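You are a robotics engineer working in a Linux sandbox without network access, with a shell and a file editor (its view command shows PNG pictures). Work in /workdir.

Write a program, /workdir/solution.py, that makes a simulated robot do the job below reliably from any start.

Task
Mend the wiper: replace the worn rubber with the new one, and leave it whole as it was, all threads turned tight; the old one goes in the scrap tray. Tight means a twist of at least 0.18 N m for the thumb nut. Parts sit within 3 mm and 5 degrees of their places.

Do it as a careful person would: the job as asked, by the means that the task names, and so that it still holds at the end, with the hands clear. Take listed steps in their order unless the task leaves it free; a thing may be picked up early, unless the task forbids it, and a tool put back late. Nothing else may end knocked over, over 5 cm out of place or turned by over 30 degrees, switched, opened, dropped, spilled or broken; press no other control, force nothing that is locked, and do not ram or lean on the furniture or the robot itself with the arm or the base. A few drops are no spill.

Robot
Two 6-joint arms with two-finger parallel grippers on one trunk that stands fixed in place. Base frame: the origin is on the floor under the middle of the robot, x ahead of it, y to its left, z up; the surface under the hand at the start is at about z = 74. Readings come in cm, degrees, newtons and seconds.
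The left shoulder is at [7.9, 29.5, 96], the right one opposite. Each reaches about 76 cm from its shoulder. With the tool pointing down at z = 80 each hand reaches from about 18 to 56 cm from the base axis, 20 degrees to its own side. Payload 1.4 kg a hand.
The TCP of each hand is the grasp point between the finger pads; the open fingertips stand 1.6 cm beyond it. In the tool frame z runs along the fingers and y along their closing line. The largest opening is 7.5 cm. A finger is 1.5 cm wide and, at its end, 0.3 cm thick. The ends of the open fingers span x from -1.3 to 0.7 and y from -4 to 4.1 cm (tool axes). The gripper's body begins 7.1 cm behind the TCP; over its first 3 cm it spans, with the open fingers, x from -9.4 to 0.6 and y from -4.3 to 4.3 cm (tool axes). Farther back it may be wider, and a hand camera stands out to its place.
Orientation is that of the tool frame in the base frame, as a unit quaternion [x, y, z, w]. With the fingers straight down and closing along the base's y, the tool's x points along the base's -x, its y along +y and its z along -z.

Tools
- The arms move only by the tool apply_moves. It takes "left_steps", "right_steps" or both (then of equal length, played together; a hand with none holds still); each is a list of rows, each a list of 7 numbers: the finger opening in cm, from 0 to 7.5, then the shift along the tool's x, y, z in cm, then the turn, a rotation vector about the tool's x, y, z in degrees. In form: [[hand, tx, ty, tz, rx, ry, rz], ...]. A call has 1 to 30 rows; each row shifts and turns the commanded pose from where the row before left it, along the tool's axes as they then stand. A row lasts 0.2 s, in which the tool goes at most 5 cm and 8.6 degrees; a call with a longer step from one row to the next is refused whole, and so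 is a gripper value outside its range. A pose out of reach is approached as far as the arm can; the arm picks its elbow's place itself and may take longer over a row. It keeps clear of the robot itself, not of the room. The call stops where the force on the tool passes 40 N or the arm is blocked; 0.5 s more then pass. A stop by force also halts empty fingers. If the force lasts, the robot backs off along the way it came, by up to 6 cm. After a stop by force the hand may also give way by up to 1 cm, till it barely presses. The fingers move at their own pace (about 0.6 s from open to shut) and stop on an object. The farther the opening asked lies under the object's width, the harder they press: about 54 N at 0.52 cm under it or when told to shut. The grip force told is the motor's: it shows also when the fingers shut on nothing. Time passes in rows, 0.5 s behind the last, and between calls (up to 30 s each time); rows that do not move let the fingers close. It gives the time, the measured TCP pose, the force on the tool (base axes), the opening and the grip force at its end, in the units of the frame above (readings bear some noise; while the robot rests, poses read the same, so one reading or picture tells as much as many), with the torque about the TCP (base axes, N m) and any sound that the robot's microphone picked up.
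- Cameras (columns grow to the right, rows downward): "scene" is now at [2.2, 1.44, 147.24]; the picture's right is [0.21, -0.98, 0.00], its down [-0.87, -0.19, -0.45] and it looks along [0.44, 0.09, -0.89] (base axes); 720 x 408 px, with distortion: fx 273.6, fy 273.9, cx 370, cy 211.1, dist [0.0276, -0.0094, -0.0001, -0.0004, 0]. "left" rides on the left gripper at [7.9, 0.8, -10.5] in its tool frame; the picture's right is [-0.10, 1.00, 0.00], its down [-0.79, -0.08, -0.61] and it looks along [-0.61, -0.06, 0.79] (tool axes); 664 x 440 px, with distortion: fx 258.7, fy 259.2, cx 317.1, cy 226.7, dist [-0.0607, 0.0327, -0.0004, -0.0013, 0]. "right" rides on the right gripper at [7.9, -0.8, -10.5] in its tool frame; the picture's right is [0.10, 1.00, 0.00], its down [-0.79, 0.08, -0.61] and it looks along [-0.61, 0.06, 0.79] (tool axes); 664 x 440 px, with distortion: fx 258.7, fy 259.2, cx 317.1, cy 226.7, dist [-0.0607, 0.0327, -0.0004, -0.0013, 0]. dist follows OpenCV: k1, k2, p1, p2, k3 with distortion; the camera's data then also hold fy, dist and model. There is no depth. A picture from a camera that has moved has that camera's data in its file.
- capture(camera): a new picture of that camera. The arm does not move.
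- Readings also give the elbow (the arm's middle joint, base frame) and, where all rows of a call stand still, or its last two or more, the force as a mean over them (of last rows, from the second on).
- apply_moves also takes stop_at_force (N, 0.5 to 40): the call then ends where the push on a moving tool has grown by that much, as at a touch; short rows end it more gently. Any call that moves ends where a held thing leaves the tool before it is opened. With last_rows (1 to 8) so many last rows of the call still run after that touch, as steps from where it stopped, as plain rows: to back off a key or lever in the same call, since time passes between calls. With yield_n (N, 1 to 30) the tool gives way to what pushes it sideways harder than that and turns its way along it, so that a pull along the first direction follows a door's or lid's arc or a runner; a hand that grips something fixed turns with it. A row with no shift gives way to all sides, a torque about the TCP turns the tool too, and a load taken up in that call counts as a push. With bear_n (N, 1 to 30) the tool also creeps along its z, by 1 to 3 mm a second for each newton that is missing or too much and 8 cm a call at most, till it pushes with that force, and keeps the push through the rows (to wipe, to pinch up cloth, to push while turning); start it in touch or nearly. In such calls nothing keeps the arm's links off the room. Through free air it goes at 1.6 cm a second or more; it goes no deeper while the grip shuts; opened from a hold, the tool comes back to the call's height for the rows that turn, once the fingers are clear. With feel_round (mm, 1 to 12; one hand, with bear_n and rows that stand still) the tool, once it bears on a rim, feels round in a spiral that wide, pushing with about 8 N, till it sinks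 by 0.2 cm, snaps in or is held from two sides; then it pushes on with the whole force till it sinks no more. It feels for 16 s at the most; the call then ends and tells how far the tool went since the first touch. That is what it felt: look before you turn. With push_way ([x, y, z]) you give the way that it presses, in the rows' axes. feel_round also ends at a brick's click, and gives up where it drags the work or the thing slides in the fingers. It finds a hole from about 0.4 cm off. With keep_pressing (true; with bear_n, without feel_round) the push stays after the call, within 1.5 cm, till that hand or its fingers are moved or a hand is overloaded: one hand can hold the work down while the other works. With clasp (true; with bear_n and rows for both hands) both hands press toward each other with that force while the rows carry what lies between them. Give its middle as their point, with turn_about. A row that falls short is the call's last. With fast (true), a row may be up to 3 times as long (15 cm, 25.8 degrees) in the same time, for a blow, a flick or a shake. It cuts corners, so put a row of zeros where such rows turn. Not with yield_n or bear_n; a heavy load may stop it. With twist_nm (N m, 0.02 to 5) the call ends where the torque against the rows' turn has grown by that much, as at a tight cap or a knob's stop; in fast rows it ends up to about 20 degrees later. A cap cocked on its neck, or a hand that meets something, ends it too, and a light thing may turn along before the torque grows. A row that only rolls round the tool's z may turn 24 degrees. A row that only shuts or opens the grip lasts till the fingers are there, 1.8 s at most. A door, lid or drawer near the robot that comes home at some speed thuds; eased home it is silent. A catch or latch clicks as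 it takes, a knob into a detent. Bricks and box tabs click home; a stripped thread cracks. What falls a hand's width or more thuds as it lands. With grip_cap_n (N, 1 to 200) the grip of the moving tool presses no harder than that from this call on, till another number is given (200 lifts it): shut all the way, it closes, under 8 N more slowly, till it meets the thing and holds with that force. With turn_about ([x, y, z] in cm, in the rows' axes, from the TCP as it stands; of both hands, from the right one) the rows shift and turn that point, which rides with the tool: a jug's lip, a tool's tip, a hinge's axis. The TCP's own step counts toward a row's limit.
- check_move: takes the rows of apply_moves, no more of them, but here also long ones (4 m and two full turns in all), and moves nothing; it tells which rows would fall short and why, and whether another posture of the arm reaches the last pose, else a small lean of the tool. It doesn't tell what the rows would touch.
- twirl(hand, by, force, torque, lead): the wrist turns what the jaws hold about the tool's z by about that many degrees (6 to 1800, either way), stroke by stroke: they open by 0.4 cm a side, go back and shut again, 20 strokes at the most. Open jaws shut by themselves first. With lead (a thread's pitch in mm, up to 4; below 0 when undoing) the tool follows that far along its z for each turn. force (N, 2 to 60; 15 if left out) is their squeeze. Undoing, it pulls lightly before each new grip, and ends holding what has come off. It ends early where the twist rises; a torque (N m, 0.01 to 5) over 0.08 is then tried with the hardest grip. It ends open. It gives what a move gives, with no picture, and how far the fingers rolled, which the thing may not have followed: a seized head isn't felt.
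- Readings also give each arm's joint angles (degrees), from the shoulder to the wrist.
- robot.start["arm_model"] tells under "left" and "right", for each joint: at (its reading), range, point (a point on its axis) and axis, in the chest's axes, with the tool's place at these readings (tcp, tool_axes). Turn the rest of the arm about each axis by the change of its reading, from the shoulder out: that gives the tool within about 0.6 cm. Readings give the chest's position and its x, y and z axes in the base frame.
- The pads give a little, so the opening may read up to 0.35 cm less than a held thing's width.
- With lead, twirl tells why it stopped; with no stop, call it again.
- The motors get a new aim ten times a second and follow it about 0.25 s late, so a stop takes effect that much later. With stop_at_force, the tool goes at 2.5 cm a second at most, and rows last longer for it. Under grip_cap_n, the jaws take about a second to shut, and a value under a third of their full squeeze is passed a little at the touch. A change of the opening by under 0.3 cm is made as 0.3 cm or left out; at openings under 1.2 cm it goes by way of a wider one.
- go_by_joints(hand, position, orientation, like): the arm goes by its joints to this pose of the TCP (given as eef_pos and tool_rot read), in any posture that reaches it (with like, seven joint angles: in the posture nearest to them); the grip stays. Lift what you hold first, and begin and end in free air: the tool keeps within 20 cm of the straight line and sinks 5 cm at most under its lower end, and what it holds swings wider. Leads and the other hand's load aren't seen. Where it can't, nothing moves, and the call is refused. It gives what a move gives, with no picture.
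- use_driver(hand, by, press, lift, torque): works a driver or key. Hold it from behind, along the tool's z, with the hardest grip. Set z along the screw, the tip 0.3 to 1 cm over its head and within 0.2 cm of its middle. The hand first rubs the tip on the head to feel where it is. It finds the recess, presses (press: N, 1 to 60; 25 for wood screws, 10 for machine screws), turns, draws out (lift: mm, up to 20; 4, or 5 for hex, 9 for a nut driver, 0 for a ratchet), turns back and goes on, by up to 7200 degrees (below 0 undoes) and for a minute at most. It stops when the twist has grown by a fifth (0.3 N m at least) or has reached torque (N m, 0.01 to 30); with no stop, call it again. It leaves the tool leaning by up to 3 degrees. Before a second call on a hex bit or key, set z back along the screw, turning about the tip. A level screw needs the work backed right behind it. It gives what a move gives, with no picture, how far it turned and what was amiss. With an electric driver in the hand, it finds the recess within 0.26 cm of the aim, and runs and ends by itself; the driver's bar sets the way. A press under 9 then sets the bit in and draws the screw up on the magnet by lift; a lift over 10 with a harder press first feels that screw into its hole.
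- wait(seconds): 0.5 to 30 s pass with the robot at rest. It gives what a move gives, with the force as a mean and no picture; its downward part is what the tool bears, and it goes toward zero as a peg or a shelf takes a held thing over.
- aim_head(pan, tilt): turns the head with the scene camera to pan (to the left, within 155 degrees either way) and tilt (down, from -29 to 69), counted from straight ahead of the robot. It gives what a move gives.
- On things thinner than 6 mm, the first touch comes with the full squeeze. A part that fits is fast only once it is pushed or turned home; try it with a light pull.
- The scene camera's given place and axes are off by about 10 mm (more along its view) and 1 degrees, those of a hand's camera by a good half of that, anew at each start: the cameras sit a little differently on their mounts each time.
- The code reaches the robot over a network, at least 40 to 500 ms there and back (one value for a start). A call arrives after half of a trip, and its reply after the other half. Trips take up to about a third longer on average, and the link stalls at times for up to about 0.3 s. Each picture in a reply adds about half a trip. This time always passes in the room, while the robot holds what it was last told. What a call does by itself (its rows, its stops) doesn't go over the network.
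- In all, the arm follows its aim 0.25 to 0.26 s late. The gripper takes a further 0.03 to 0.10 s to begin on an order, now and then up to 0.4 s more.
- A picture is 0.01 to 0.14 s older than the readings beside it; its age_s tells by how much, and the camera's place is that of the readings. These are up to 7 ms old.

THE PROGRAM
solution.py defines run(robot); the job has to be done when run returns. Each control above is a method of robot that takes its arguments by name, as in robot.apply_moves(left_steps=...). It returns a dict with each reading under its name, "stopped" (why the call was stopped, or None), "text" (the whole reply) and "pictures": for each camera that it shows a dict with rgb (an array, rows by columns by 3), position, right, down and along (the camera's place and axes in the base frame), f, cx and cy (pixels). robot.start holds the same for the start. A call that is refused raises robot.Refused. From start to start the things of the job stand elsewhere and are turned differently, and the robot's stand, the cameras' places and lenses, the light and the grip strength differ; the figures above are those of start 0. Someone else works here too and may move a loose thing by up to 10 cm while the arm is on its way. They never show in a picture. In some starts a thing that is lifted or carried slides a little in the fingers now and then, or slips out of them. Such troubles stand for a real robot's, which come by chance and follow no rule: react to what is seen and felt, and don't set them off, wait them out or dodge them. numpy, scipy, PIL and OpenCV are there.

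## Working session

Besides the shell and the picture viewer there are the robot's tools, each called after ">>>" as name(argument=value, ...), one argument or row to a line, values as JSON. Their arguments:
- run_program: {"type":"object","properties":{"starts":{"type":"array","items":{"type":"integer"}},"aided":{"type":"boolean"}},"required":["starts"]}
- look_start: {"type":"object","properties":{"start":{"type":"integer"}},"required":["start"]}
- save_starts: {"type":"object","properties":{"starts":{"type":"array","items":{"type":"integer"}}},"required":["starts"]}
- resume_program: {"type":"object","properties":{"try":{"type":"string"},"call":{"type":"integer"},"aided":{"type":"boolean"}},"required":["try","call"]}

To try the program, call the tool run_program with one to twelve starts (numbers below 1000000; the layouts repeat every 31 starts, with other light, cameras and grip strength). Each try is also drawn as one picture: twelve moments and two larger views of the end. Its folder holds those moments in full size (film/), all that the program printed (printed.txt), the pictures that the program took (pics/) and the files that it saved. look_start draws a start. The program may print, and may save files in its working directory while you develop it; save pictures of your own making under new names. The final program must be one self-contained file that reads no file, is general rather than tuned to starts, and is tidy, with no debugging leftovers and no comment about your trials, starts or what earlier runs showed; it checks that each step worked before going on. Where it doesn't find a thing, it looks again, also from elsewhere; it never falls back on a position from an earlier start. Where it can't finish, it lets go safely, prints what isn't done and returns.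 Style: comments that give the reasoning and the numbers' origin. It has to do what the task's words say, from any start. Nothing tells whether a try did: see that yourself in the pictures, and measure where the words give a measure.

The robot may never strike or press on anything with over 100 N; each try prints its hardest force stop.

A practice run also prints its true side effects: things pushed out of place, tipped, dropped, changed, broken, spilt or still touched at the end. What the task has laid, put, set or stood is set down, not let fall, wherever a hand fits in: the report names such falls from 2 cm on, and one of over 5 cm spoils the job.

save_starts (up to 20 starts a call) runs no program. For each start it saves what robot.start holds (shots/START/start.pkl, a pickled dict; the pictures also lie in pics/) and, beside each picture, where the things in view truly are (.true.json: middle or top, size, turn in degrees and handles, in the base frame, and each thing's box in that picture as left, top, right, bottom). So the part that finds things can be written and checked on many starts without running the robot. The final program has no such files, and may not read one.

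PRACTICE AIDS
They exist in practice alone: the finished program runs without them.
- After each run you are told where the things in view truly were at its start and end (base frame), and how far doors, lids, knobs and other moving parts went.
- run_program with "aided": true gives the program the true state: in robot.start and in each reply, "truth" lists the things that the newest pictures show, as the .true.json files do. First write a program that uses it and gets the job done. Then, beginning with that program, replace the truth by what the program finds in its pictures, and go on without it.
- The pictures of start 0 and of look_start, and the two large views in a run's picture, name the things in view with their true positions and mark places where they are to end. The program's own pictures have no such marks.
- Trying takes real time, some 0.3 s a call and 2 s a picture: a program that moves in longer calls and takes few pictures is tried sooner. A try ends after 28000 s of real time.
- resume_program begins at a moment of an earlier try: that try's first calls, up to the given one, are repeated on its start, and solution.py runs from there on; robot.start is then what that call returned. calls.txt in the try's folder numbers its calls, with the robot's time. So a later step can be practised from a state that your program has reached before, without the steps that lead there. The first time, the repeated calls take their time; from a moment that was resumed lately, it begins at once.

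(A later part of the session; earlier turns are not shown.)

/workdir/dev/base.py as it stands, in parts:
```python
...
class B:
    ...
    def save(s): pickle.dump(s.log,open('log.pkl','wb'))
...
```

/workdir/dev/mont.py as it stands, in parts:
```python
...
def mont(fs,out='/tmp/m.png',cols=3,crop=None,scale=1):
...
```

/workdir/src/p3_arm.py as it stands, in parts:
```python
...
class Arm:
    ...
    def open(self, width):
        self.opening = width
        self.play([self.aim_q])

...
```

```bash
cd /workdir; cat src/p3_arm.py
```

```text
# ---------------------------------------------------------------------------------------------
# Arms
# ---------------------------------------------------------------------------------------------

JOINTS = [0, 1, 3, 4, 5, 6]      # the third reading belongs to a joint that this arm lacks
ELBOW, ROLL = 2, 5

# The joints as measured on this robot, in degrees of command ahead of the reading.
SAG = np.array([0, -0.17, -0.2, 0, 0, -0.08])               # middle of the friction band
SLIDING = np.array([0.36, 1.3, 0.75, 0.8, 0.6, 0.58])       # lead that keeps a joint going
BREAKAWAY = np.array([0.52, 1.45, 1.05, 0.95, 0.88, 0.8])   # lead that starts it
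PULSE_GAIN = np.array([0.55, 1.1, 1.0, 0.8, 0.7, 0.7])      # travel per degree of lead beyond that
LEAST_STEP = np.array([0.06, 0.15, 0.25, 0.1, 0.08, 0.08])  # scatter of the smallest step
STIFFNESS = np.array([1.4, 1.4, 1.4, 0.175, 0.175, 0.175])  # N m per degree
JOINT_SETS = [np.array(s, bool) for s in itertools.product((0, 1), repeat=6) if any(s)]

FINGERTIP = 1.6     # the fingertips stand this far beyond the TCP
WIDE_OPEN = 7.5
FULL_GRIP = 200     # the grip cap that lifts the cap


class Dropped(Exception):
    """What the hand held has left it."""


class Arm:
    """One arm, steered in joint space.

    Its joints are soft, stick by a degree or so, and read some degrees off their true angles.
    So the arm keeps a model of itself with these offsets, plans joint angles with it, leads each
    joint by its friction, and turns the result into rows. `pose` is the tool's true pose as far
    as the model knows it.
    """

    def __init__(self, robot, name):
        self.robot, self.name = robot, name
        self.side = 1 if name == "left" else -1
        model, chest = robot.start["arm_model"][name], np.array(robot.start["chest position"])
        self.zero = np.array(model["at"])[JOINTS]
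        self.limits = np.array(model["range"])[JOINTS]
        self.points = np.array(model["point"])[JOINTS] + chest
        self.axes = np.array(model["axis"])[JOINTS]
        self.axes /= np.linalg.norm(self.axes, axis=1)[:, None]
        self.home = frame(Rotation.from_matrix(np.array(model["tool_axes"]).T).as_matrix(),
                          np.array(model["tcp"]) + chest)
        self.base = self.points[0, :2]
        self.offsets = np.zeros(6)
        self.read(robot.start)
        self.aim_q, self.aim_pose = self.q, self.chain(self.q)[0]    # what the motors were told
        self.anchored = self.parked = False
        self.held = None        # pose of the load in the tool's frame
        self.table = TABLE      # where this arm's model has the table
        self.opening = WIDE_OPEN
        self.mount = inverse(self.aim_pose) @ View(robot.start["pictures"][name]).camera

    # --- kinematics ---

    def chain(self, q):
        """Tool pose at these joint angles, and its Jacobian (cm and degrees per degree)."""
        T, axes, points = np.eye(4), [], []
        for axis, point, angle in zip(self.axes, self.points, q - self.zero):
            axes.append(T[:3, :3] @ axis)
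            points.append(apply(T, point))
            R = rotation(axis * angle)
            T = T @ frame(R, point - R @ point)
        T = T @ self.home
        linear = np.radians(np.cross(axes, T[:3, 3] - np.array(points)))
        return T, np.vstack([linear.T, np.array(axes).T])

    def fk(self, q):
        return self.chain(q + self.offsets)[0]

    def jacobian(self, q):
        return self.chain(q + self.offsets)[1]

    def ik(self, T, q):
        q = np.array(q, float)
        for _ in range(25):
            A, J = self.chain(q + self.offsets)
            error = gap(A, T)
            if np.abs(error).max() < 1e-3:
                break
            step = np.linalg.solve(J.T @ J + 1e-5 * np.eye(6), J.T @ error)
            q += step * min(1, 20 / np.abs(step).max())
        return q

    def bearing(self, p):
        return np.degrees(np.arctan2(p[1] - self.base[1], p[0] - self.base[0]))

    def posture(self, T, roll=None):
        """Elbow-up joint angles for a pose with the fingers roughly down."""
        bearing = self.bearing(T[:2, 3])
        if roll is None:
            roll = self.side * wrap(yaw_of(T) - bearing)
        return self.ik(T, [-self.side * bearing, 30, 100, 50, 90, roll])

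    def reaches(self, T, elbow=25):
        """Whether the pose leaves room for the joint offsets, with the elbow bent this much."""
        q = self.posture(T)
        inside = (q > self.limits[:, 0] + 5).all() and (q < self.limits[:, 1] - 5).all()
        return inside and q[ELBOW] > elbow and np.abs(gap(self.fk(q), T)).max() < 0.05

    def yaw_at_roll(self, p, roll, pitch=0):
        """The tool's yaw at point p when the last joint stands at `roll`."""
        yaw = self.bearing(p) + self.side * roll
        for _ in range(5):
            yaw += 0.9 * self.side * (roll - self.posture(down(p, yaw, pitch), roll)[ROLL])
        return yaw

    def way(self, q, T, step, swing):
        """Poses on a straight line to T that turn the way round which the last joint allows."""
        A, change = self.fk(q), self.posture(T) - q
        yaw = self.side * (change[ROLL] - change[0])
        g = gap(A, frame(rotation((0, 0, -yaw)) @ T[:3, :3], T[:3, 3]))
        n = max(1, int(np.ceil(max(np.linalg.norm(g[:3]) / step,
                                   (abs(yaw) + np.linalg.norm(g[3:])) / swing))))
        return [moved(moved(A, g * t), np.r_[0, 0, 0, 0, 0, yaw * t])
                for t in np.arange(1, n + 1) / n]

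    # --- readings and rows ---

    def read(self, reply):
        """Take in a reply. The TCP reads finer than the joints do, so it refines their angles."""
        q = np.array(reply[self.name + "_joint angles"])[JOINTS]
        told = frame(Rotation.from_quat(reply[self.name + "_tool_rot"]).as_matrix(),
                     reply[self.name + "_eef_pos"])
        T, J = self.chain(q)
        weight = np.array([100, 100, 100, 15, 15, 15])      # inverse rounding of the readings
        self.q = q + np.linalg.lstsq(np.vstack([J * weight[:, None], 25 * np.eye(6)]),
                                     np.r_[gap(T, told) * weight, np.zeros(6)], rcond=None)[0]
        self.width = reply[self.name + "_gripper_width"]
        self.twist = reply[self.name + "_moment"][2]
        return reply

    @property
    def pose(self):
        return self.fk(self.q)

    def play(self, aims, **options):
        """Send joint aims as rows, one aim a row. Returns whether all of them ran."""
        aims = np.array(aims)
        if (aims < self.limits[:, 0]).any() or (aims > self.limits[:, 1]).any():
            raise Stuck(f"the {self.name} arm cannot reach that far")
        for first in range(0, len(aims), 30):
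            rows = []
            for q in aims[first:first + 30]:
                # Rows count to 0.01 and add up, so the aim is tracked as rounded.
                step = to_vector(inverse(self.aim_pose) @ self.chain(q)[0]).round(2)
                rows.append([float(self.opening), *step.tolist()])
                self.aim_q, self.aim_pose = q, self.aim_pose @ from_vector(step)
            reply = self.read(self.robot.apply_moves(**{self.name + "_steps": rows}, **options))
            if reply["stopped"] or "out of reach" in reply["text"]:
                self.aim_q, self.aim_pose = self.q, self.chain(self.q)[0]
                self.anchored = False
                if "left the tool" in reply["text"]:
                    raise Dropped
                return False
        return True

    def anchor(self):
        """After a stop the motors' aim is only roughly known; a pose in the base frame fixes it."""
        q = self.ik(raised(self.pose, 0.5), self.q)
        T = self.chain(q)[0]
        position = T[:3, 3].round(2)
        quaternion = Rotation.from_matrix(T[:3, :3]).as_quat().round(3)
        try:
            self.read(self.robot.go_by_joints(hand=self.name, position=position.tolist(),
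                                              orientation=quaternion.tolist()))
        except self.robot.Refused:
            return
        self.aim_q, self.aim_pose = q, frame(Rotation.from_quat(quaternion).as_matrix(), position)
        self.anchored = True

    # --- moves ---

    def move(self, *poses, step=3.0):
        """Through free air by straight lines; good to about a centimetre."""
        aims = [self.aim_q]
        for T in poses:
            for A in self.way(aims[-1], T, step, 4 * step):
                aims.append(self.ik(A, aims[-1]))
        return self.play(aims[1:], fast=True)

    def follow(self, poses, press=0.0, rest=True):
        """Along a path with each joint led by its friction; good to 1 or 2 mm.

        `press` is a downward force. It is made of joint torques, because a lower aim would
        also bend the soft wrist sideways.
        """
        q, goal, lead, aims = self.q, self.q, np.zeros(6), []
        for T in poses:
            q = self.ik(T, q)
            going = np.abs(q - goal) > 0.6 * LEAST_STEP
            lead = np.where(going, np.sign(q - goal), lead)
            goal = np.where(going, q, goal)
            torque = -press * np.degrees(self.jacobian(q)[2]) / 100
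            aims.append(goal + SAG + lead * SLIDING + torque / STIFFNESS)
        if rest:
            aims += [aims[-1], q + SAG]
        return self.play(aims, fast=True)

    def glide(self, T, step=0.4, **options):
        return self.follow(self.way(self.q, T, step, 7.5 * step), **options)

    def relax(self):
        """Aim where the arm is: it stops pushing, and its links no longer bend."""
        self.play([self.q + SAG], fast=True)

    def open(self, width):
        self.opening = width
        self.play([self.aim_q])

    def grip(self, force=FULL_GRIP):
        self.opening = 0.0
        self.play([self.aim_q], grip_cap_n=force)

    def trim(self, miss, tries=10):
        """Pulse single joints until every entry of miss(q) lies within 1.

        A sticking joint cannot creep, but a short lead beyond its breakaway makes it jump by a
        known amount. Each jump scatters, so as few joints as will do are used.
        """
        breakaway, joints = np.array([BREAKAWAY, BREAKAWAY]), np.arange(6)
        for _ in range(tries):
            q, error = self.q, miss(self.q)
            if np.abs(error).max() < 1:
                return True
            J = np.array([(error - miss(q + d)) / 0.02 for d in 0.02 * np.eye(6)]).T
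            leverage, plans = (J ** 2).sum(0), []
            for used in JOINT_SETS:
                A, step = J[:, used], np.zeros(6)
                step[used] = np.linalg.solve(A.T @ A + np.diag(0.02 * leverage[used] + 0.05),
                                             A.T @ error)
                scatter = (leverage * (LEAST_STEP ** 2 + (0.15 * step) ** 2))[used].sum()
                plans.append((((error - J @ step) ** 2).sum() + scatter, step))
            step = min(plans, key=lambda plan: plan[0])[1]
            sign, size, upward = np.sign(step), np.abs(step), (step > 0).astype(int)
            lead = breakaway[upward, joints] + size + np.minimum(size, 1.5) * (0.9 / PULSE_GAIN - 1)
            self.play([q + SAG + sign * lead] * 2 + [q + SAG + step], fast=True)
            # Friction differs from place to place: learn from how far each joint went.
            went = (self.q - q) * sign
            better = np.clip(0.5 * (0.9 * size - went) / PULSE_GAIN, -0.25, 0.25)
            breakaway[upward, joints] += np.abs(sign) * np.where(went < 0.3 * size,
                                                                 0.15 * BREAKAWAY, better)
        return np.abs(miss(self.q)).max() < 1

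    def settle(self, T, within):
        """Bring the tool to T; `within` holds the tolerances of shift and turn in base axes."""
        return self.trim(lambda q: gap(self.fk(q), T) / within)

    def nod(self, dz):
        """Lower or lift the tool by the shoulder alone. The other joints stay stuck as they
        are, which makes this the arm's one move that repeats to a few tenths of a millimetre."""
        q, step = self.q, np.zeros(6)
        step[1] = dz / self.jacobian(q)[2, 1]
        lead, n = np.sign(step) * SLIDING, int(np.ceil(abs(dz) / 0.2))
        aims = [q + SAG + lead + step * t for t in np.arange(1, n + 1) / n]
        self.play(aims + [aims[-1], q + SAG + step], fast=True)

    def poise(self, held, goal, hover, within):
        """Hover where a nod takes the frame `held` (in the tool's frame) to the pose `goal`."""
        def height(q):
            return (self.fk(q) @ held)[2, 3]

        def miss(q):
            landed, tick = q.copy(), np.array([0, 0.1, 0, 0, 0, 0])
            for _ in range(2):
                z = height(landed)
                landed += tick * (goal[2, 3] - z) / (height(landed + tick) - z)
            error = gap(self.fk(landed) @ held, goal)
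            error[2] = goal[2, 3] + hover - height(q)
            return error / within
        return self.trim(miss)

    # --- the hand's camera ---

    def picture(self):
        return self.robot.capture(camera=self.name)["pictures"][self.name]

    def look(self):
        view = View(self.picture(), self.pose @ self.mount)
        view.usable &= ~hand_outline(view, self.mount, self.width)
        return view
```

```bash
cd /workdir; cat src/p4_job.py; cat dev/harness.py dev/build.py dev/ed.py dev/mont.py
```

```text
# ---------------------------------------------------------------------------------------------
# The job
# ---------------------------------------------------------------------------------------------

CARRY = 4.7         # loads and fingertips travel this high: just over the nuts, the tallest things
STROKE = 105        # a stroke rolls from -105 to 105; the last joint ends at 118
PITCH = 0.1         # of the studs' thread
THREAD = 6.3 * 360  # from a seated nut to a free one
NUT_GRIP = 2.0      # TCP over a nut's foot: the fingertips then stay 0.4 cm over the bar
NUT_OPEN = 4.4

# How far a thing may lie from its guessed pose (shift and turn): before the arm has learnt its
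# offsets, after that, and when it was seen from close by a moment ago.
LOOSE, FAIR, CLOSE = (2, 2, 1.5, 4, 4, 6), (1.5, 1.5, 0.5, 1.5, 1.5, 5), (1, 1, 0.15, 0.4, 0.4, 3)


def grasps(box, low, opening, most_lean, most_offset):
    """Ways to take a long box across its width, plainest first, as tool poses in its frame.

    The lowest point of the fingers comes to the height `low`. Pitch and an offset along the box
    gain reach at no risk; a lean twists the thing, so it comes last.
    """
    ways = itertools.product(np.arange(-most_offset, most_offset + 1, 2), range(-30, 31, 10),
                             range(-most_lean, most_lean + 1, 3), (0, 180))
    for offset, pitch, lean, yaw in sorted(ways, key=lambda w: abs(w[0]) / 2 + abs(w[1]) / 10 + abs(w[2])):
        lift = 0.6 * abs(np.sin(np.radians(pitch))) + opening / 2 * abs(np.sin(np.radians(lean)))
        yield down((offset, box.mean(0)[1], low + lift), yaw, pitch, lean) @ shift(z=-FINGERTIP)


class Job:
    def __init__(self, robot):
        self.robot = robot
        self.left, self.right = Arm(robot, "left"), Arm(robot, "right")
        self.worn, self.new = Rubber("worn rubber", "orange", ORANGE), Rubber("new rubber", "green", GREEN)
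        self.wiper, self.bar, self.tray = Wiper(self.worn), Bar(), Tray()
        self.board = Thing("board", BOARD, "wood or green")
        self.nuts = {u: Nut() for u in STUDS}
        self.head_error = np.zeros(3)
        self.table_edge = self.first_place = None

    def steps(self):
        steps = [("find the things", self.get_ready), ("bring the wiper near", self.bring_wiper)]
        steps += [(f"take off the {self.arm_for(u).name} nut", lambda u=u: self.take_off_nut(u))
                  for u in STUDS[::-1]]
        steps += [("take off the clamp bar", self.take_off_bar),
                  ("put the worn rubber in the tray", self.scrap_worn_rubber)]
        return steps

    def arm_for(self, u):
        """At the work place the wiper's x points to the robot's right."""
        return self.left if u < 0 else self.right

    def others(self, thing):
        things = [self.wiper, self.tray, self.board, self.new, self.worn, self.bar, *self.nuts.values()]
        return [other for other in things if other is not thing and other.pose is not None]

    # --- getting about ---

    def travel(self, arm, goal, low=FINGERTIP, load=False):
        """Up until what hangs `low` under the TCP clears everything, over, and down to the goal."""
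        if not arm.anchored:
            arm.anchor()
        here, height = arm.pose, TABLE + CARRY + low + (0 if load else 1.5)
        over = [raised(T, max(0, height - T[2, 3])) for T in (here, goal)]
        if load:
            # Friction would let a plain move sag by a centimetre, and the load is carried low.
            arm.glide(over[0], 0.8, rest=False)
            arm.follow(arm.way(arm.q, over[1], 2.0, 10), rest=False)
            arm.glide(goal, 0.8)
        else:
            arm.move(*over, goal)

    def park(self, arm):
        """Out to its own side, clear of the other arm and of the head's view."""
        if not arm.parked:
            self.travel(arm, down((26, 34 * arm.side, 93), 15 * arm.side))
            arm.parked = True

    def use(self, arm):
        self.park(self.right if arm is self.left else self.left)
        arm.parked = False
        return arm

    def viewpoint(self, arm, target, height, swing=0):
        """A tool pose with the camera this high over the target, which shows ahead of the fingers."""
        yaw = arm.bearing(target) + swing
        for pitch in range(0, -50, -10):
            back = height * np.tan(np.radians(20 - pitch))
            T = down(apply(lying(target, yaw), (-back, 0, height)), yaw, pitch) @ shift(*-arm.mount[:3, 3])
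            if arm.reaches(T, elbow=40):
                return T
        return None

    # --- finding things ---

    def survey(self, *things):
        """Find the things with the head's camera, to within 2 or 3 cm."""
        for arm in (self.left, self.right):
            self.park(arm)
        missing = list(things)
        for pan in (0, 25, -25):
            self.robot.aim_head(pan=pan, tilt=62)
            view = View(self.robot.capture(camera="scene")["pictures"]["scene"])
            view.camera = shift(*self.head_error) @ view.camera
            if self.table_edge is None:
                self.table_edge = Plan(view, 0).near_edge()
            for thing in list(missing):
                score, place, yaw = Plan(view, thing.face).search(thing.patches, range(-180, 180, 6))
                note('survey', thing.name, '%.2f' % score, np.array(place), yaw)
                if score > 0.3:
                    thing.pose = thing.on_table(place, yaw)
                    missing.remove(thing)
            if not missing:
                return
        raise Stuck(f"the {missing[0].name} is nowhere to be seen")

    def sight(self, arm, thing, spread=FAIR, search=True):
        """Look from where the hand is and update the thing's pose. Returns the fit, or None."""
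        view, guesses = arm.look(), [levelled(thing.pose)]
        if search:
            plan, yaw = Plan(view, thing.face), yaw_of(thing.pose)
            for yaws in (yaw + np.arange(-9, 10, 3), yaw + np.arange(-180, 180, 6)):
                score, place, found = plan.search(thing.patches, yaws, thing.pose[:2, 3])
                pose = lying((*place, thing.pose[2, 3]), found)
                guesses += [pose, thing.reversed(pose)]
                if score > 0.45:
                    break
        fit = max((Fit([view], thing.shape, guess, spread) for guess in guesses), key=lambda f: f.merit)
        note('sight', thing.name, gap(thing.pose, fit.pose), '%.2f %d' % (fit.share, fit.count))
        if fit.share < 0.55:
            return None
        thing.pose = fit.pose
        return fit

    def find(self, arm, thing, spread=FAIR):
        """Go and look at a thing: where it was, then from other sides, then with the head."""
        for _ in range(2):
            for height, swing in ((21, 0), (28, 40), (28, -40)):
                T = self.viewpoint(arm, thing.middle, height, swing)
                if T is not None:
                    self.travel(self.use(arm), T)
                    if self.sight(arm, thing, spread):
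                        return
            self.survey(thing)
        raise Stuck(f"the {arm.name} hand cannot find the {thing.name}")

    def calibrate(self, arm, poses):
        """Learn the arm's joint offsets: seen from any pose, the wiper has to lie at one place,
        flat on the table."""
        sightings, start = [], lying((*self.wiper.pose[:2, 3], TABLE), yaw_of(self.wiper.pose))
        x = np.r_[arm.offsets, np.zeros(4)]

        def wiper(x):
            return moved(start, np.r_[x[6:9], 0, 0, x[9]])

        def misfit(x):
            # The wrist's readings are the least sure; the table's height is good to a few mm.
            errors = [weight @ to_vector(inverse(arm.chain(q + x[:6])[0] @ seen) @ wiper(x))
                      for q, seen, weight in sightings]
            return np.concatenate(errors + [x[:6] / [1, 1.5, 2, 3, 3, 3], x[8:9] / 0.3])

        for T in poses:
            self.travel(arm, T)
            arm.relax()
            fit = self.sight(arm, self.wiper, LOOSE)
            if fit:
                # Besides the fit's own error, the links bend by some tenths of a mm and a degree.
                spread = 4 * np.linalg.inv(fit.certainty) + np.diag([0.04, 0.04, 0.04, 0.3, 0.3, 0.15]) ** 2
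                sightings.append((arm.q, inverse(arm.pose) @ fit.pose,
                                  np.linalg.cholesky(np.linalg.inv(spread)).T))
                x = least_squares(misfit, x, loss="soft_l1").x
                arm.offsets, self.wiper.pose = x[:6], wiper(x)
        note('cal', x, np.std([gap(wiper(x), arm.fk(q) @ seen) for q, seen, _ in sightings], 0))
        if len(sightings) < len(poses) / 2:
            raise Stuck(f"the {arm.name} hand's camera does not make out the wiper")

    def free_place(self, thing, wish, yaw, room, suits):
        """The pose nearest to the wish with this much room round it, of those that suit."""
        places = list(itertools.product(np.arange(22, 43), wish[1] + np.arange(-14, 15)))
        poses = [thing.on_table(p, yaw) for p in places]
        corners = list(itertools.product(*thing.box.T))
        free = np.minimum(clearance(thing.box, poses, self.others(thing)),
                          [apply(pose, corners)[:, 0].min() - self.table_edge for pose in poses])
        cost = np.linalg.norm(np.array(places) - wish, axis=1) + 10 * np.maximum(0, room - free)
        for k in np.argsort(cost):
            if free[k] > 0.5 and suits(poses[k]):
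                return poses[k]
        raise Stuck(f"there is no room for the {thing.name}")

    # --- taking and putting ---

    def take(self, arm, thing, grasp, opening, width, force, seen_as=None):
        """Take hold of a thing by this grasp. Returns whether the jaws closed on that width."""
        seen_as = seen_as or thing
        arm.opening = opening
        for height, spread in ((6.0, FAIR), (2.0, FAIR)):
            goal = raised(seen_as.pose @ grasp, height)
            if height > 5:
                self.travel(arm, goal)
            else:
                arm.glide(goal, 0.8)
            if not self.sight(arm, seen_as, spread, search=height > 5):
                return False
        goal = seen_as.pose @ grasp
        arm.glide(goal)
        arm.settle(goal, (0.15, 0.15, 0.08, 1.2, 1.2, 1.2))
        arm.grip(force)
        note('took', thing.name, arm.width, gap(goal, arm.pose))
        if abs(arm.width - width) < 0.45:
            arm.held = inverse(arm.pose) @ seen_as.pose
            return True
        self.let_go(arm, opening)
        return False

    def let_go(self, arm, opening):
        arm.relax()
        arm.open(opening)
        arm.held = None
        arm.glide(raised(arm.pose, 3.0), 0.8)

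    def check_load(self, arm, thing):
        """See how the thing sits in the fingers now; it may have slid."""
        guess = arm.pose @ arm.held
        fit = Fit([arm.look()], thing.shape, guess, (0.5, 0.2, 0.3, 2, 4, 2))
        note('load', thing.name, to_vector(inverse(guess) @ fit.pose), '%.2f %d' % (fit.share, fit.count))
        if fit.share > 0.5:
            arm.held = inverse(arm.pose) @ fit.pose

    def carry(self, arm, thing, pose):
        low = arm.pose[2, 3] - apply(arm.pose @ arm.held, list(itertools.product(*thing.box.T)))[:, 2].min()
        self.travel(arm, pose @ inverse(arm.held), low, load=True)

    def put(self, arm, thing, pose, opening):
        """Set the load down at this pose. Aiming 4 mm too deep presses it on with about 3 N."""
        self.carry(arm, thing, raised(pose, 1.0))
        self.check_load(arm, thing)
        arm.glide(raised(pose @ inverse(arm.held), -0.4), rest=False)
        note('put', thing.name, gap(pose, arm.pose @ arm.held))
        thing.pose = thing.on_table((arm.pose @ arm.held)[:3, 3], yaw_of(arm.pose @ arm.held))
        thing.pose[2, 3] = pose[2, 3]
        self.let_go(arm, opening)

    # --- the steps ---

    def get_ready(self):
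        for arm in (self.left, self.right):
            self.park(arm)
            fits = [fit_mount(arm.picture(), arm.mount, arm.width)]
            for yaw in (60, -30):       # dark things behind the fingers hide their outline
                if fits[-1][1] < 0.88:
                    arm.move(down(arm.pose[:3, 3], yaw * arm.side))
                    arm.parked = False
                    fits.append(fit_mount(arm.picture(), arm.mount, arm.width))
            arm.mount = max(fits, key=lambda fit: fit[1])[0]
            note('mount', [round(f[1], 2) for f in fits])
        self.survey(self.wiper, self.tray, self.new, self.board)
        note('edge', self.table_edge)

    def plan_slide(self, goal):
        """An arm, a grasp on the grip and a way that slide the wiper to the goal past the others."""
        start, t = self.wiper.pose, np.linspace(0, 1, 21)
        change, swing = goal[:3, 3] - start[:3, 3], wrap(yaw_of(goal) - yaw_of(start))
        ways = []
        for early, bend in itertools.product((1, 0.4, 2.5), (0, -4, 4)):
            ways.append([lying(start[:3, 3] + s * change + [0, bend * np.sin(np.pi * s), 0],
                               yaw_of(start) + s ** early * swing) for s in t])
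        way = min(ways, key=lambda w: np.maximum(0, 1.5 - clearance(WHOLE, w, self.others(self.wiper))).sum())
        arms = sorted((self.left, self.right), key=lambda arm: np.linalg.norm(start[:2, 3] - arm.base))
        for grasp in grasps(GRIP, 1.1, 6.2, 12, 6):
            for arm in arms:
                poses = [raised(way[0] @ grasp, 6)] + [pose @ grasp for pose in way[::4]]
                if all(arm.reaches(T, elbow=35) for T in poses):
                    rolls = [arm.posture(T)[ROLL] for T in poses]
                    if np.abs(np.diff(rolls)).max() < 90:
                        return arm, grasp, way
        raise Stuck("the wiper is out of reach")

    def slide_wiper(self, goal):
        for _ in range(3):
            arm, grasp, way = self.plan_slide(goal)
            note('slide', arm.name, to_vector(grasp))
            self.use(arm)
            if self.take(arm, self.wiper, grasp, 6.2, GRIP[1, 1] - GRIP[0, 1], 30):
                way = [raised(pose, self.wiper.pose[2, 3] - pose[2, 3]) for pose in way]
                arm.follow([pose @ inverse(arm.held) for pose in way[1:]])
                self.wiper.pose = levelled(arm.pose @ arm.held)
                self.let_go(arm, 6.2)
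            self.find(arm, self.wiper)
            error = gap(self.wiper.pose, goal)
            note('slid', error); truth('wiper', 'scrap t', 'spare', 'new')
            if np.linalg.norm(error[:2]) < 2 and abs(error[5]) < 8:
                return
        raise Stuck("the wiper does not slide to its place")

    def bring_wiper(self):
        """Slide the wiper to where both hands can work on it with the fingers straight down."""
        told = self.wiper.middle
        arm = min((self.left, self.right), key=lambda arm: np.linalg.norm(told[:2] - arm.base))
        self.find(arm, self.wiper, LOOSE)
        poses = [self.viewpoint(arm, self.wiper.middle, 19, swing) for swing in (-45, 45, 0)]
        self.calibrate(arm, [T for T in poses if T is not None])
        self.first_place = self.wiper.pose
        # The hand sees better than the head, unless the wiper has been moved since.
        error = (self.wiper.middle - told) * [1, 1, 0]
        note('head error', error)
        if np.linalg.norm(error) < 4:
            self.head_error = error
            self.table_edge += error[0]
            for thing in self.others(self.wiper):
                thing.pose = shift(*error) @ thing.pose
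        self.slide_wiper(self.free_place(self.wiper, (31, 0), -90, 2.0, lambda pose: True))

    def learn_work_place(self, arm, u):
        """Calibrate the arm in the postures that it will work in."""
        self.find(arm, self.wiper, LOOSE)
        poses = []
        for x, z, roll, pitch in ((u, 12, 0, 10), (u, 7, -100, 0), (u, 7, -35, 0), (u, 7, 35, 0),
                                  (u, 7, 100, 0), (0, 8, 50, -12), (0, 8, -50, -12), (0, 7, -40, 0)):
            p = apply(levelled(self.wiper.pose), (x, 0, z))
            poses.append(down(p, arm.yaw_at_roll(p, roll, pitch), pitch))
        self.calibrate(arm, poses)
        arm.table = self.wiper.pose[2, 3]

    def track_wiper(self, arm):
        """Follow the small shifts that the work gives the wiper."""
        self.wiper.pose = lying((*self.wiper.pose[:2, 3], arm.table), yaw_of(self.wiper.pose))
        if not (self.sight(arm, self.wiper, CLOSE, search=False) or self.sight(arm, self.wiper, CLOSE)):
            return False
        self.wiper.pose = levelled(self.wiper.pose)
        return True

    def over_stud(self, u, height, yaw):
        return down(apply(self.wiper.pose, (u, 0, height)), yaw)

    def stroke_ends(self, arm, u):
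        p = apply(self.wiper.pose, (u, 0, 5))
        return sorted(arm.yaw_at_roll(p, roll) for roll in (-STROKE, STROKE))

    def grip_nut(self, arm, u, end, force, extra=0.0):
        """Take the nut on its stud, at the first (0) or second (1) end of a stroke."""
        height = BAR[1, 2] + self.wiper.nuts[u] + NUT_GRIP + extra
        for _ in range(3):
            goal = self.over_stud(u, height, self.stroke_ends(arm, u)[end])
            if np.linalg.norm(gap(arm.pose, goal)[:3]) > 1:
                arm.opening = NUT_OPEN
                self.travel(arm, raised(goal, 3))
                if not self.track_wiper(arm):
                    self.find(arm, self.wiper)
                    continue
                goal = self.over_stud(u, height, self.stroke_ends(arm, u)[end])
            arm.follow(arm.way(arm.q, goal, 0.5, 15))
            if self.track_wiper(arm):
                goal = self.over_stud(u, height, yaw_of(goal))
                arm.settle(goal, (0.12, 0.12, 0.15, 1.2, 1.2, 3))
                arm.grip(force)
                if 2.1 < arm.width < 2.7:
                    return
                arm.open(NUT_OPEN)
            self.find(arm, self.wiper)
        raise Stuck(f"the {arm.name} hand cannot get hold of its nut")

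    def turn_nut(self, arm, u, angle, press, rest=True):
        """Turn the held nut (above 0 undoes), rising or sinking with its thread."""
        n = int(np.ceil(abs(angle) / 11))
        height, yaw = arm.nut_height, arm.nut_yaw
        rise = PITCH * angle / 360
        arm.follow([self.over_stud(u, height + rise * t, yaw + angle * t) for t in np.arange(1, n + 1) / n],
                   press, rest)
        self.wiper.nuts[u] = float(np.clip(self.wiper.nuts[u] + rise, 0, PITCH * THREAD / 360))

    def take_off_nut(self, u):
        arm, nut = self.use(self.arm_for(u)), self.nuts[u]
        self.learn_work_place(arm, u)
        turned = 0
        while turned < THREAD + 60:
            if turned:
                arm.open(NUT_OPEN)
            # Breaking it loose may take a firm grip, and a push that holds the wiper on the table.
            self.grip_nut(arm, u, 0, 25 if turned else FULL_GRIP, 0 if turned else 0.2)
            first, last = self.stroke_ends(arm, u)
            arm.nut_height, arm.nut_yaw = BAR[1, 2] + self.wiper.nuts[u] + NUT_GRIP + (0 if turned else .2), first
            self.turn_nut(arm, u, last - first, 2 if turned else 12)
            turned += last - first
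        arm.held = inverse(arm.pose) @ self.wiper.pose @ shift(u, 0, BAR[1, 2] + self.wiper.nuts.pop(u))
        arm.glide(raised(arm.pose, 1.6))
        self.check_load(arm, nut)
        self.track_wiper(arm); truth('wiper', 'thumb')
        place = self.free_place(nut, (28, 17 * arm.side), 0, 3.5, lambda pose: True)
        place = lying(place[:3, 3], arm.bearing(place[:2, 3]) + yaw_of(arm.pose @ arm.held) - yaw_of(arm.pose))
        self.put(arm, nut, place, NUT_OPEN)
        self.find(arm, nut); truth('wiper', 'thumb')

    def take_off_bar(self):
        arm = self.use(self.left)
        self.find(arm, self.wiper)
        grasp = next(g for g in grasps(BAR, BAR[0, 2] + 0.2, 4.2, 0, 0) if arm.reaches(self.wiper.pose @ g))
        self.take(arm, self.bar, grasp, 4.2, 2.2, FULL_GRIP, self.wiper)
        arm.glide(raised(arm.pose, 2.8))
        self.wiper.bar = False
        self.check_load(arm, self.bar); truth('wiper', 'clamp')
        place = self.free_place(self.bar, (33, 28), -90, 2.5, lambda pose: arm.reaches(pose @ inverse(arm.held)))
        self.put(arm, self.bar, place, 4.2)
        self.find(arm, self.bar); truth('wiper', 'clamp')

    def scrap_worn_rubber(self):
        arm = self.use(self.left)
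        self.find(arm, self.tray)
        self.find(arm, self.wiper)
        self.study('pre')
        floor = self.tray.pose @ shift(0, -RUBBER.mean(0)[1], TRAY_FLOOR - RUBBER[0, 2])
        grasp, place = next((g, p) for g in grasps(RUBBER, RUBBER[0, 2] + 0.2, 6.2, 0, 4)
                            for p in (floor, self.worn.reversed(floor))
                            if arm.reaches(self.wiper.pose @ g) and arm.reaches(p @ g, 35))
        note('grasp', to_vector(grasp))
        self.take(arm, self.worn, grasp, 6.2, 4.5, FULL_GRIP, self.wiper)
        arm.glide(raised(arm.pose, 3.7))
        self.wiper.rubber = None
        self.check_load(arm, self.worn); truth('wiper', 'worn')
        self.put(arm, self.worn, place, 5.6)
        self.find(arm, self.worn); truth('wiper', 'worn', 'scrap')
        self.study('post')

    def study(self, tag):
        arm = self.use(self.right)
        W = lying((*self.wiper.pose[:2, 3], TABLE), yaw_of(self.wiper.pose))
        SPY.stage = tag
        for u, v, z, yaw in ((0, 0, 11, 90), (0, 2, 7, 90), (0, -1, 9, 180), (0, -1, 6, 180), (-12, 0, 6, 180), (6, 2, 6.5, 90), (-6, 2, 6.5, 90)):
            T = W @ down((u, v, z), yaw)
            if arm.reaches(T):
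                arm.opening = 7.5
                self.travel(arm, T); arm.relax(); arm.look()
        truth('wiper')
        self.use(self.left)
import pickle,copy,traceback,os
np.set_printoptions(suppress=True,precision=2,linewidth=200)
class Spy:
    def __init__(s,r,n=0): s.r=r;s.start=r.start;s.n=n;s.Refused=r.Refused;s.last=r.start;s.truth=None;s.t=0
    def __getattr__(s,k):
        if k.startswith('__'): raise AttributeError(k)
        f=getattr(s.r,k)
        def g(**a):
            try: r=f(**a)
            except s.Refused as e: print('   > refused',k,str(e)[:200]);s.n+=0;raise
            s.n+=1;s.last=r;s.t=r.get('time_s',s.t)
            if r.get('truth'): s.truth=r['truth']['things'] if isinstance(r['truth'],dict) else r['truth']
            t=[l for l in r['text'].split('\n') if not l.startswith(('left_','right_','chest','head','time','left joints','right joints'))]
            if k not in('capture','check_move') and any(t): print('   >',s.n,k,' / '.join(t)[:200])
            return r
        return g
SPY=None;LOG=[]
def note(*a): print('%d|%.0f'%(SPY.n,SPY.t),*a)
def truth(*names):
    print('   T',*['%s %s y%.0f t%s'%(x['name'][:5],x['centre'],x['yaw'],x['tilt']) for x in SPY.truth or [] if x['name'].startswith(names) and 'centre' in x],sep='; ')
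_look=Arm.look
def look(arm):
    v=_look(arm);LOG.append(dict(n=SPY.n,stage=SPY.stage,arm=arm.name,q=arm.q.copy(),offsets=arm.offsets.copy(),mount=arm.mount.copy(),width=arm.width,pic=SPY.last['pictures'][arm.name],camera=v.camera,truth=SPY.last.get('truth')));return v
Arm.look=look
class Pick(pickle.Pickler):
    def persistent_id(s,o):
        if isinstance(o,Spy): return 'spy'
        if isinstance(o,type) and o.__module__==Arm.__module__: return o.__name__
class Unpick(pickle.Unpickler):
    def persistent_load(s,i): return SPY if i=='spy' else globals()[i]
def devrun(robot,first=None,last=None,ckpt=None,after=None):
    global SPY
    SPY=Spy(robot);SPY.stage=''
    if ckpt: SPY.n,job=Unpick(open('/workdir/runs/%s/ck_%s.pkl'%(ckpt,first),'rb')).load()
    else: job=Job(SPY)
    on=first is None
    try:
        for i,(text,f) in enumerate(job.steps()):
            on=on or i==first
            if not on: continue
            if last is not None and i>last: break
            SPY.stage=i;Pick(open('ck_%d.pkl'%i,'wb')).dump((SPY.n,job));note('==',i,text);f()
        else: i+=1
        Pick(open('ck_%d.pkl'%i,'wb')).dump((SPY.n,job));note('== end',i);SPY.stage='x'
        if after: exec(open('/workdir/dev/'+after).read(),dict(globals(),job=job,robot=SPY))
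    except Exception as e:
        note('FAILED',repr(e),' < '.join('%s:%d'%(f.name,f.lineno) for f in traceback.extract_tb(e.__traceback__)[:0:-1]))
    pickle.dump(LOG,open('log.pkl','wb'))
import glob,sys
src=''.join(open(f).read() for f in sorted(glob.glob('/workdir/src/p*.py')))
open('/workdir/dev/sol.py','w').write(src)
if len(sys.argv)>1:
    if sys.argv[1]=='final': open('/workdir/solution.py','w').write(src)
    else: open('/workdir/solution.py','w').write(src+"\n\nimport sys; sys.path.insert(0,'/workdir/dev')\n"+open('/workdir/dev/harness.py').read()+"\n\ndef run(robot):\n    devrun(robot,"+sys.argv[1]+")\n")
def sub(f,a,b,n=1):
    f=f if '/' in f else __import__('glob').glob('/workdir/src/'+f+'*')[0]
    s=open(f).read();assert s.count(a)>=1,('missing',a);assert n is None or s.count(a)==n,('count',s.count(a),a);open(f,'w').write(s.replace(a,b))
def between(f,a,b,new):
    f=f if '/' in f else __import__('glob').glob('/workdir/src/'+f+'*')[0]
    s=open(f).read();i=s.index(a);j=s.index(b,i+1) if b else len(s);open(f,'w').write(s[:i]+new+s[j:])
import sys,glob
from PIL import Image,ImageDraw
def mont(fs,out='/tmp/m.png',cols=3,crop=None,scale=1):
    ims=[Image.open(f).convert('RGB') for f in fs]
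    if crop: ims=[i.crop(crop) for i in ims]
    if scale!=1: ims=[i.resize((int(i.width*scale),int(i.height*scale)),Image.LANCZOS) for i in ims]
    w=max(i.width for i in ims);h=max(i.height for i in ims)
    M=Image.new('RGB',(w*cols,h*((len(ims)+cols-1)//cols)))
    for k,(i,f) in enumerate(zip(ims,fs)):
        ImageDraw.Draw(i).text((2,2),f.split('/')[-1],fill=(255,255,0))
        M.paste(i,((k%cols)*w,(k//cols)*h))
    M.save(out)
if __name__=='__main__':
    import argparse
    a=argparse.ArgumentParser();a.add_argument('f',nargs='+');a.add_argument('-c',type=int,default=3);a.add_argument('-s',type=float,default=1);a.add_argument('-r');a.add_argument('-o',default='/tmp/m.png')
    a=a.parse_args();mont(a.f,a.o,a.c,tuple(map(int,a.r.split(','))) if a.r else None,a.s)
```

```bash
cd /workdir; ls runs | tail -5; ls runs/036_start29; python3 - <<'E'
import pickle,numpy as np
from PIL import Image
L=pickle.load(open('runs/036_start29/log.pkl','rb'))
fs=[]
for i,l in enumerate(L):
    if l['stage'] in('pre','post') and l['arm']=='right':
        f='/tmp/%s_%d.png'%(l['stage'],i);Image.fromarray(l['pic']['rgb']).save(f);fs.append(f)
print(fs)
import sys;sys.path.insert(0,'dev')
from mont import mont
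mont([f for f in fs if 'post' in f],cols=3)
print(L[-1]['truth'])
E
```

```text
034_start6
034_start7
034_start9
035_start29
036_start29
calls.txt
ck_0.pkl
ck_1.pkl
ck_2.pkl
ck_3.pkl
ck_4.pkl
ck_5.pkl
ck_6.pkl
film
film.png
log.pkl
pics
printed.txt
solution.py
['/tmp/pre_68.png', '/tmp/pre_69.png', '/tmp/pre_70.png', '/tmp/pre_71.png', '/tmp/pre_72.png', '/tmp/pre_73.png', '/tmp/post_79.png', '/tmp/post_80.png', '/tmp/post_81.png', '/tmp/post_82.png', '/tmp/post_83.png', '/tmp/post_84.png']
[{'name': 'wiper handle', 'centre': [33.6, 1.5, 75.8], 'size': [22.0, 9.2, 3.6], 'yaw': -91.0, 'tilt': 0, 'foot_top_z': [74.0, 77.6]}, {'name': 'new rubber', 'centre': [60.9, -21.1, 75.0], 'size': [22.0, 4.5, 0.9], 'yaw': -47.0, 'tilt': 0, 'foot_top_z': [74.6, 75.5]}, {'name': 'clamp bar', 'centre': [33.4, 27.8, 74.5], 'size': [22.0, 2.2, 1.0], 'yaw': -90.0, 'tilt': 0, 'foot_top_z': [74.0, 75.0]}, {'name': 'thumb nut', 'centre': [28.6, 17.0, 74.7], 'size': [2.6, 2.6, 1.5], 'yaw': 126.0, 'tilt': 0, 'foot_top_z': [74.0, 75.5]}, {'name': 'thumb nut', 'centre': [31.3, -16.7, 74.7], 'size': [2.6, 2.6, 1.5], 'yaw': 97.0, 'tilt': 0, 'foot_top_z': [74.0, 75.5]}, {'name': 'worn rubber', 'centre': [64.0, 32.6, 74.8], 'size': [22.0, 4.5, 0.9], 'yaw': 4.0, 'tilt': 0, 'foot_top_z': [74.4, 75.3]}, {'name': 'scrap', 'top': [64.5, 32.4, 74.4], 'size': [9.4, 25.4], 'yaw': -86.0}, {'name': 'scrap tray', 'centre': [64.5, 32.4, 75.1], 'size': [10.0, 26.0, 2.2], 'yaw': -86.0, 'tilt': 0, 'foot_top_z': [74.0, 76.2]}, {'name': 'spare rubber board', 'centre': [64.4, -20.0, 74.3], 'size': [14.0, 25.0, 0.6], 'yaw': -90.0, 'tilt': 0, 'foot_top_z': [74.0, 74.6]}]
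```

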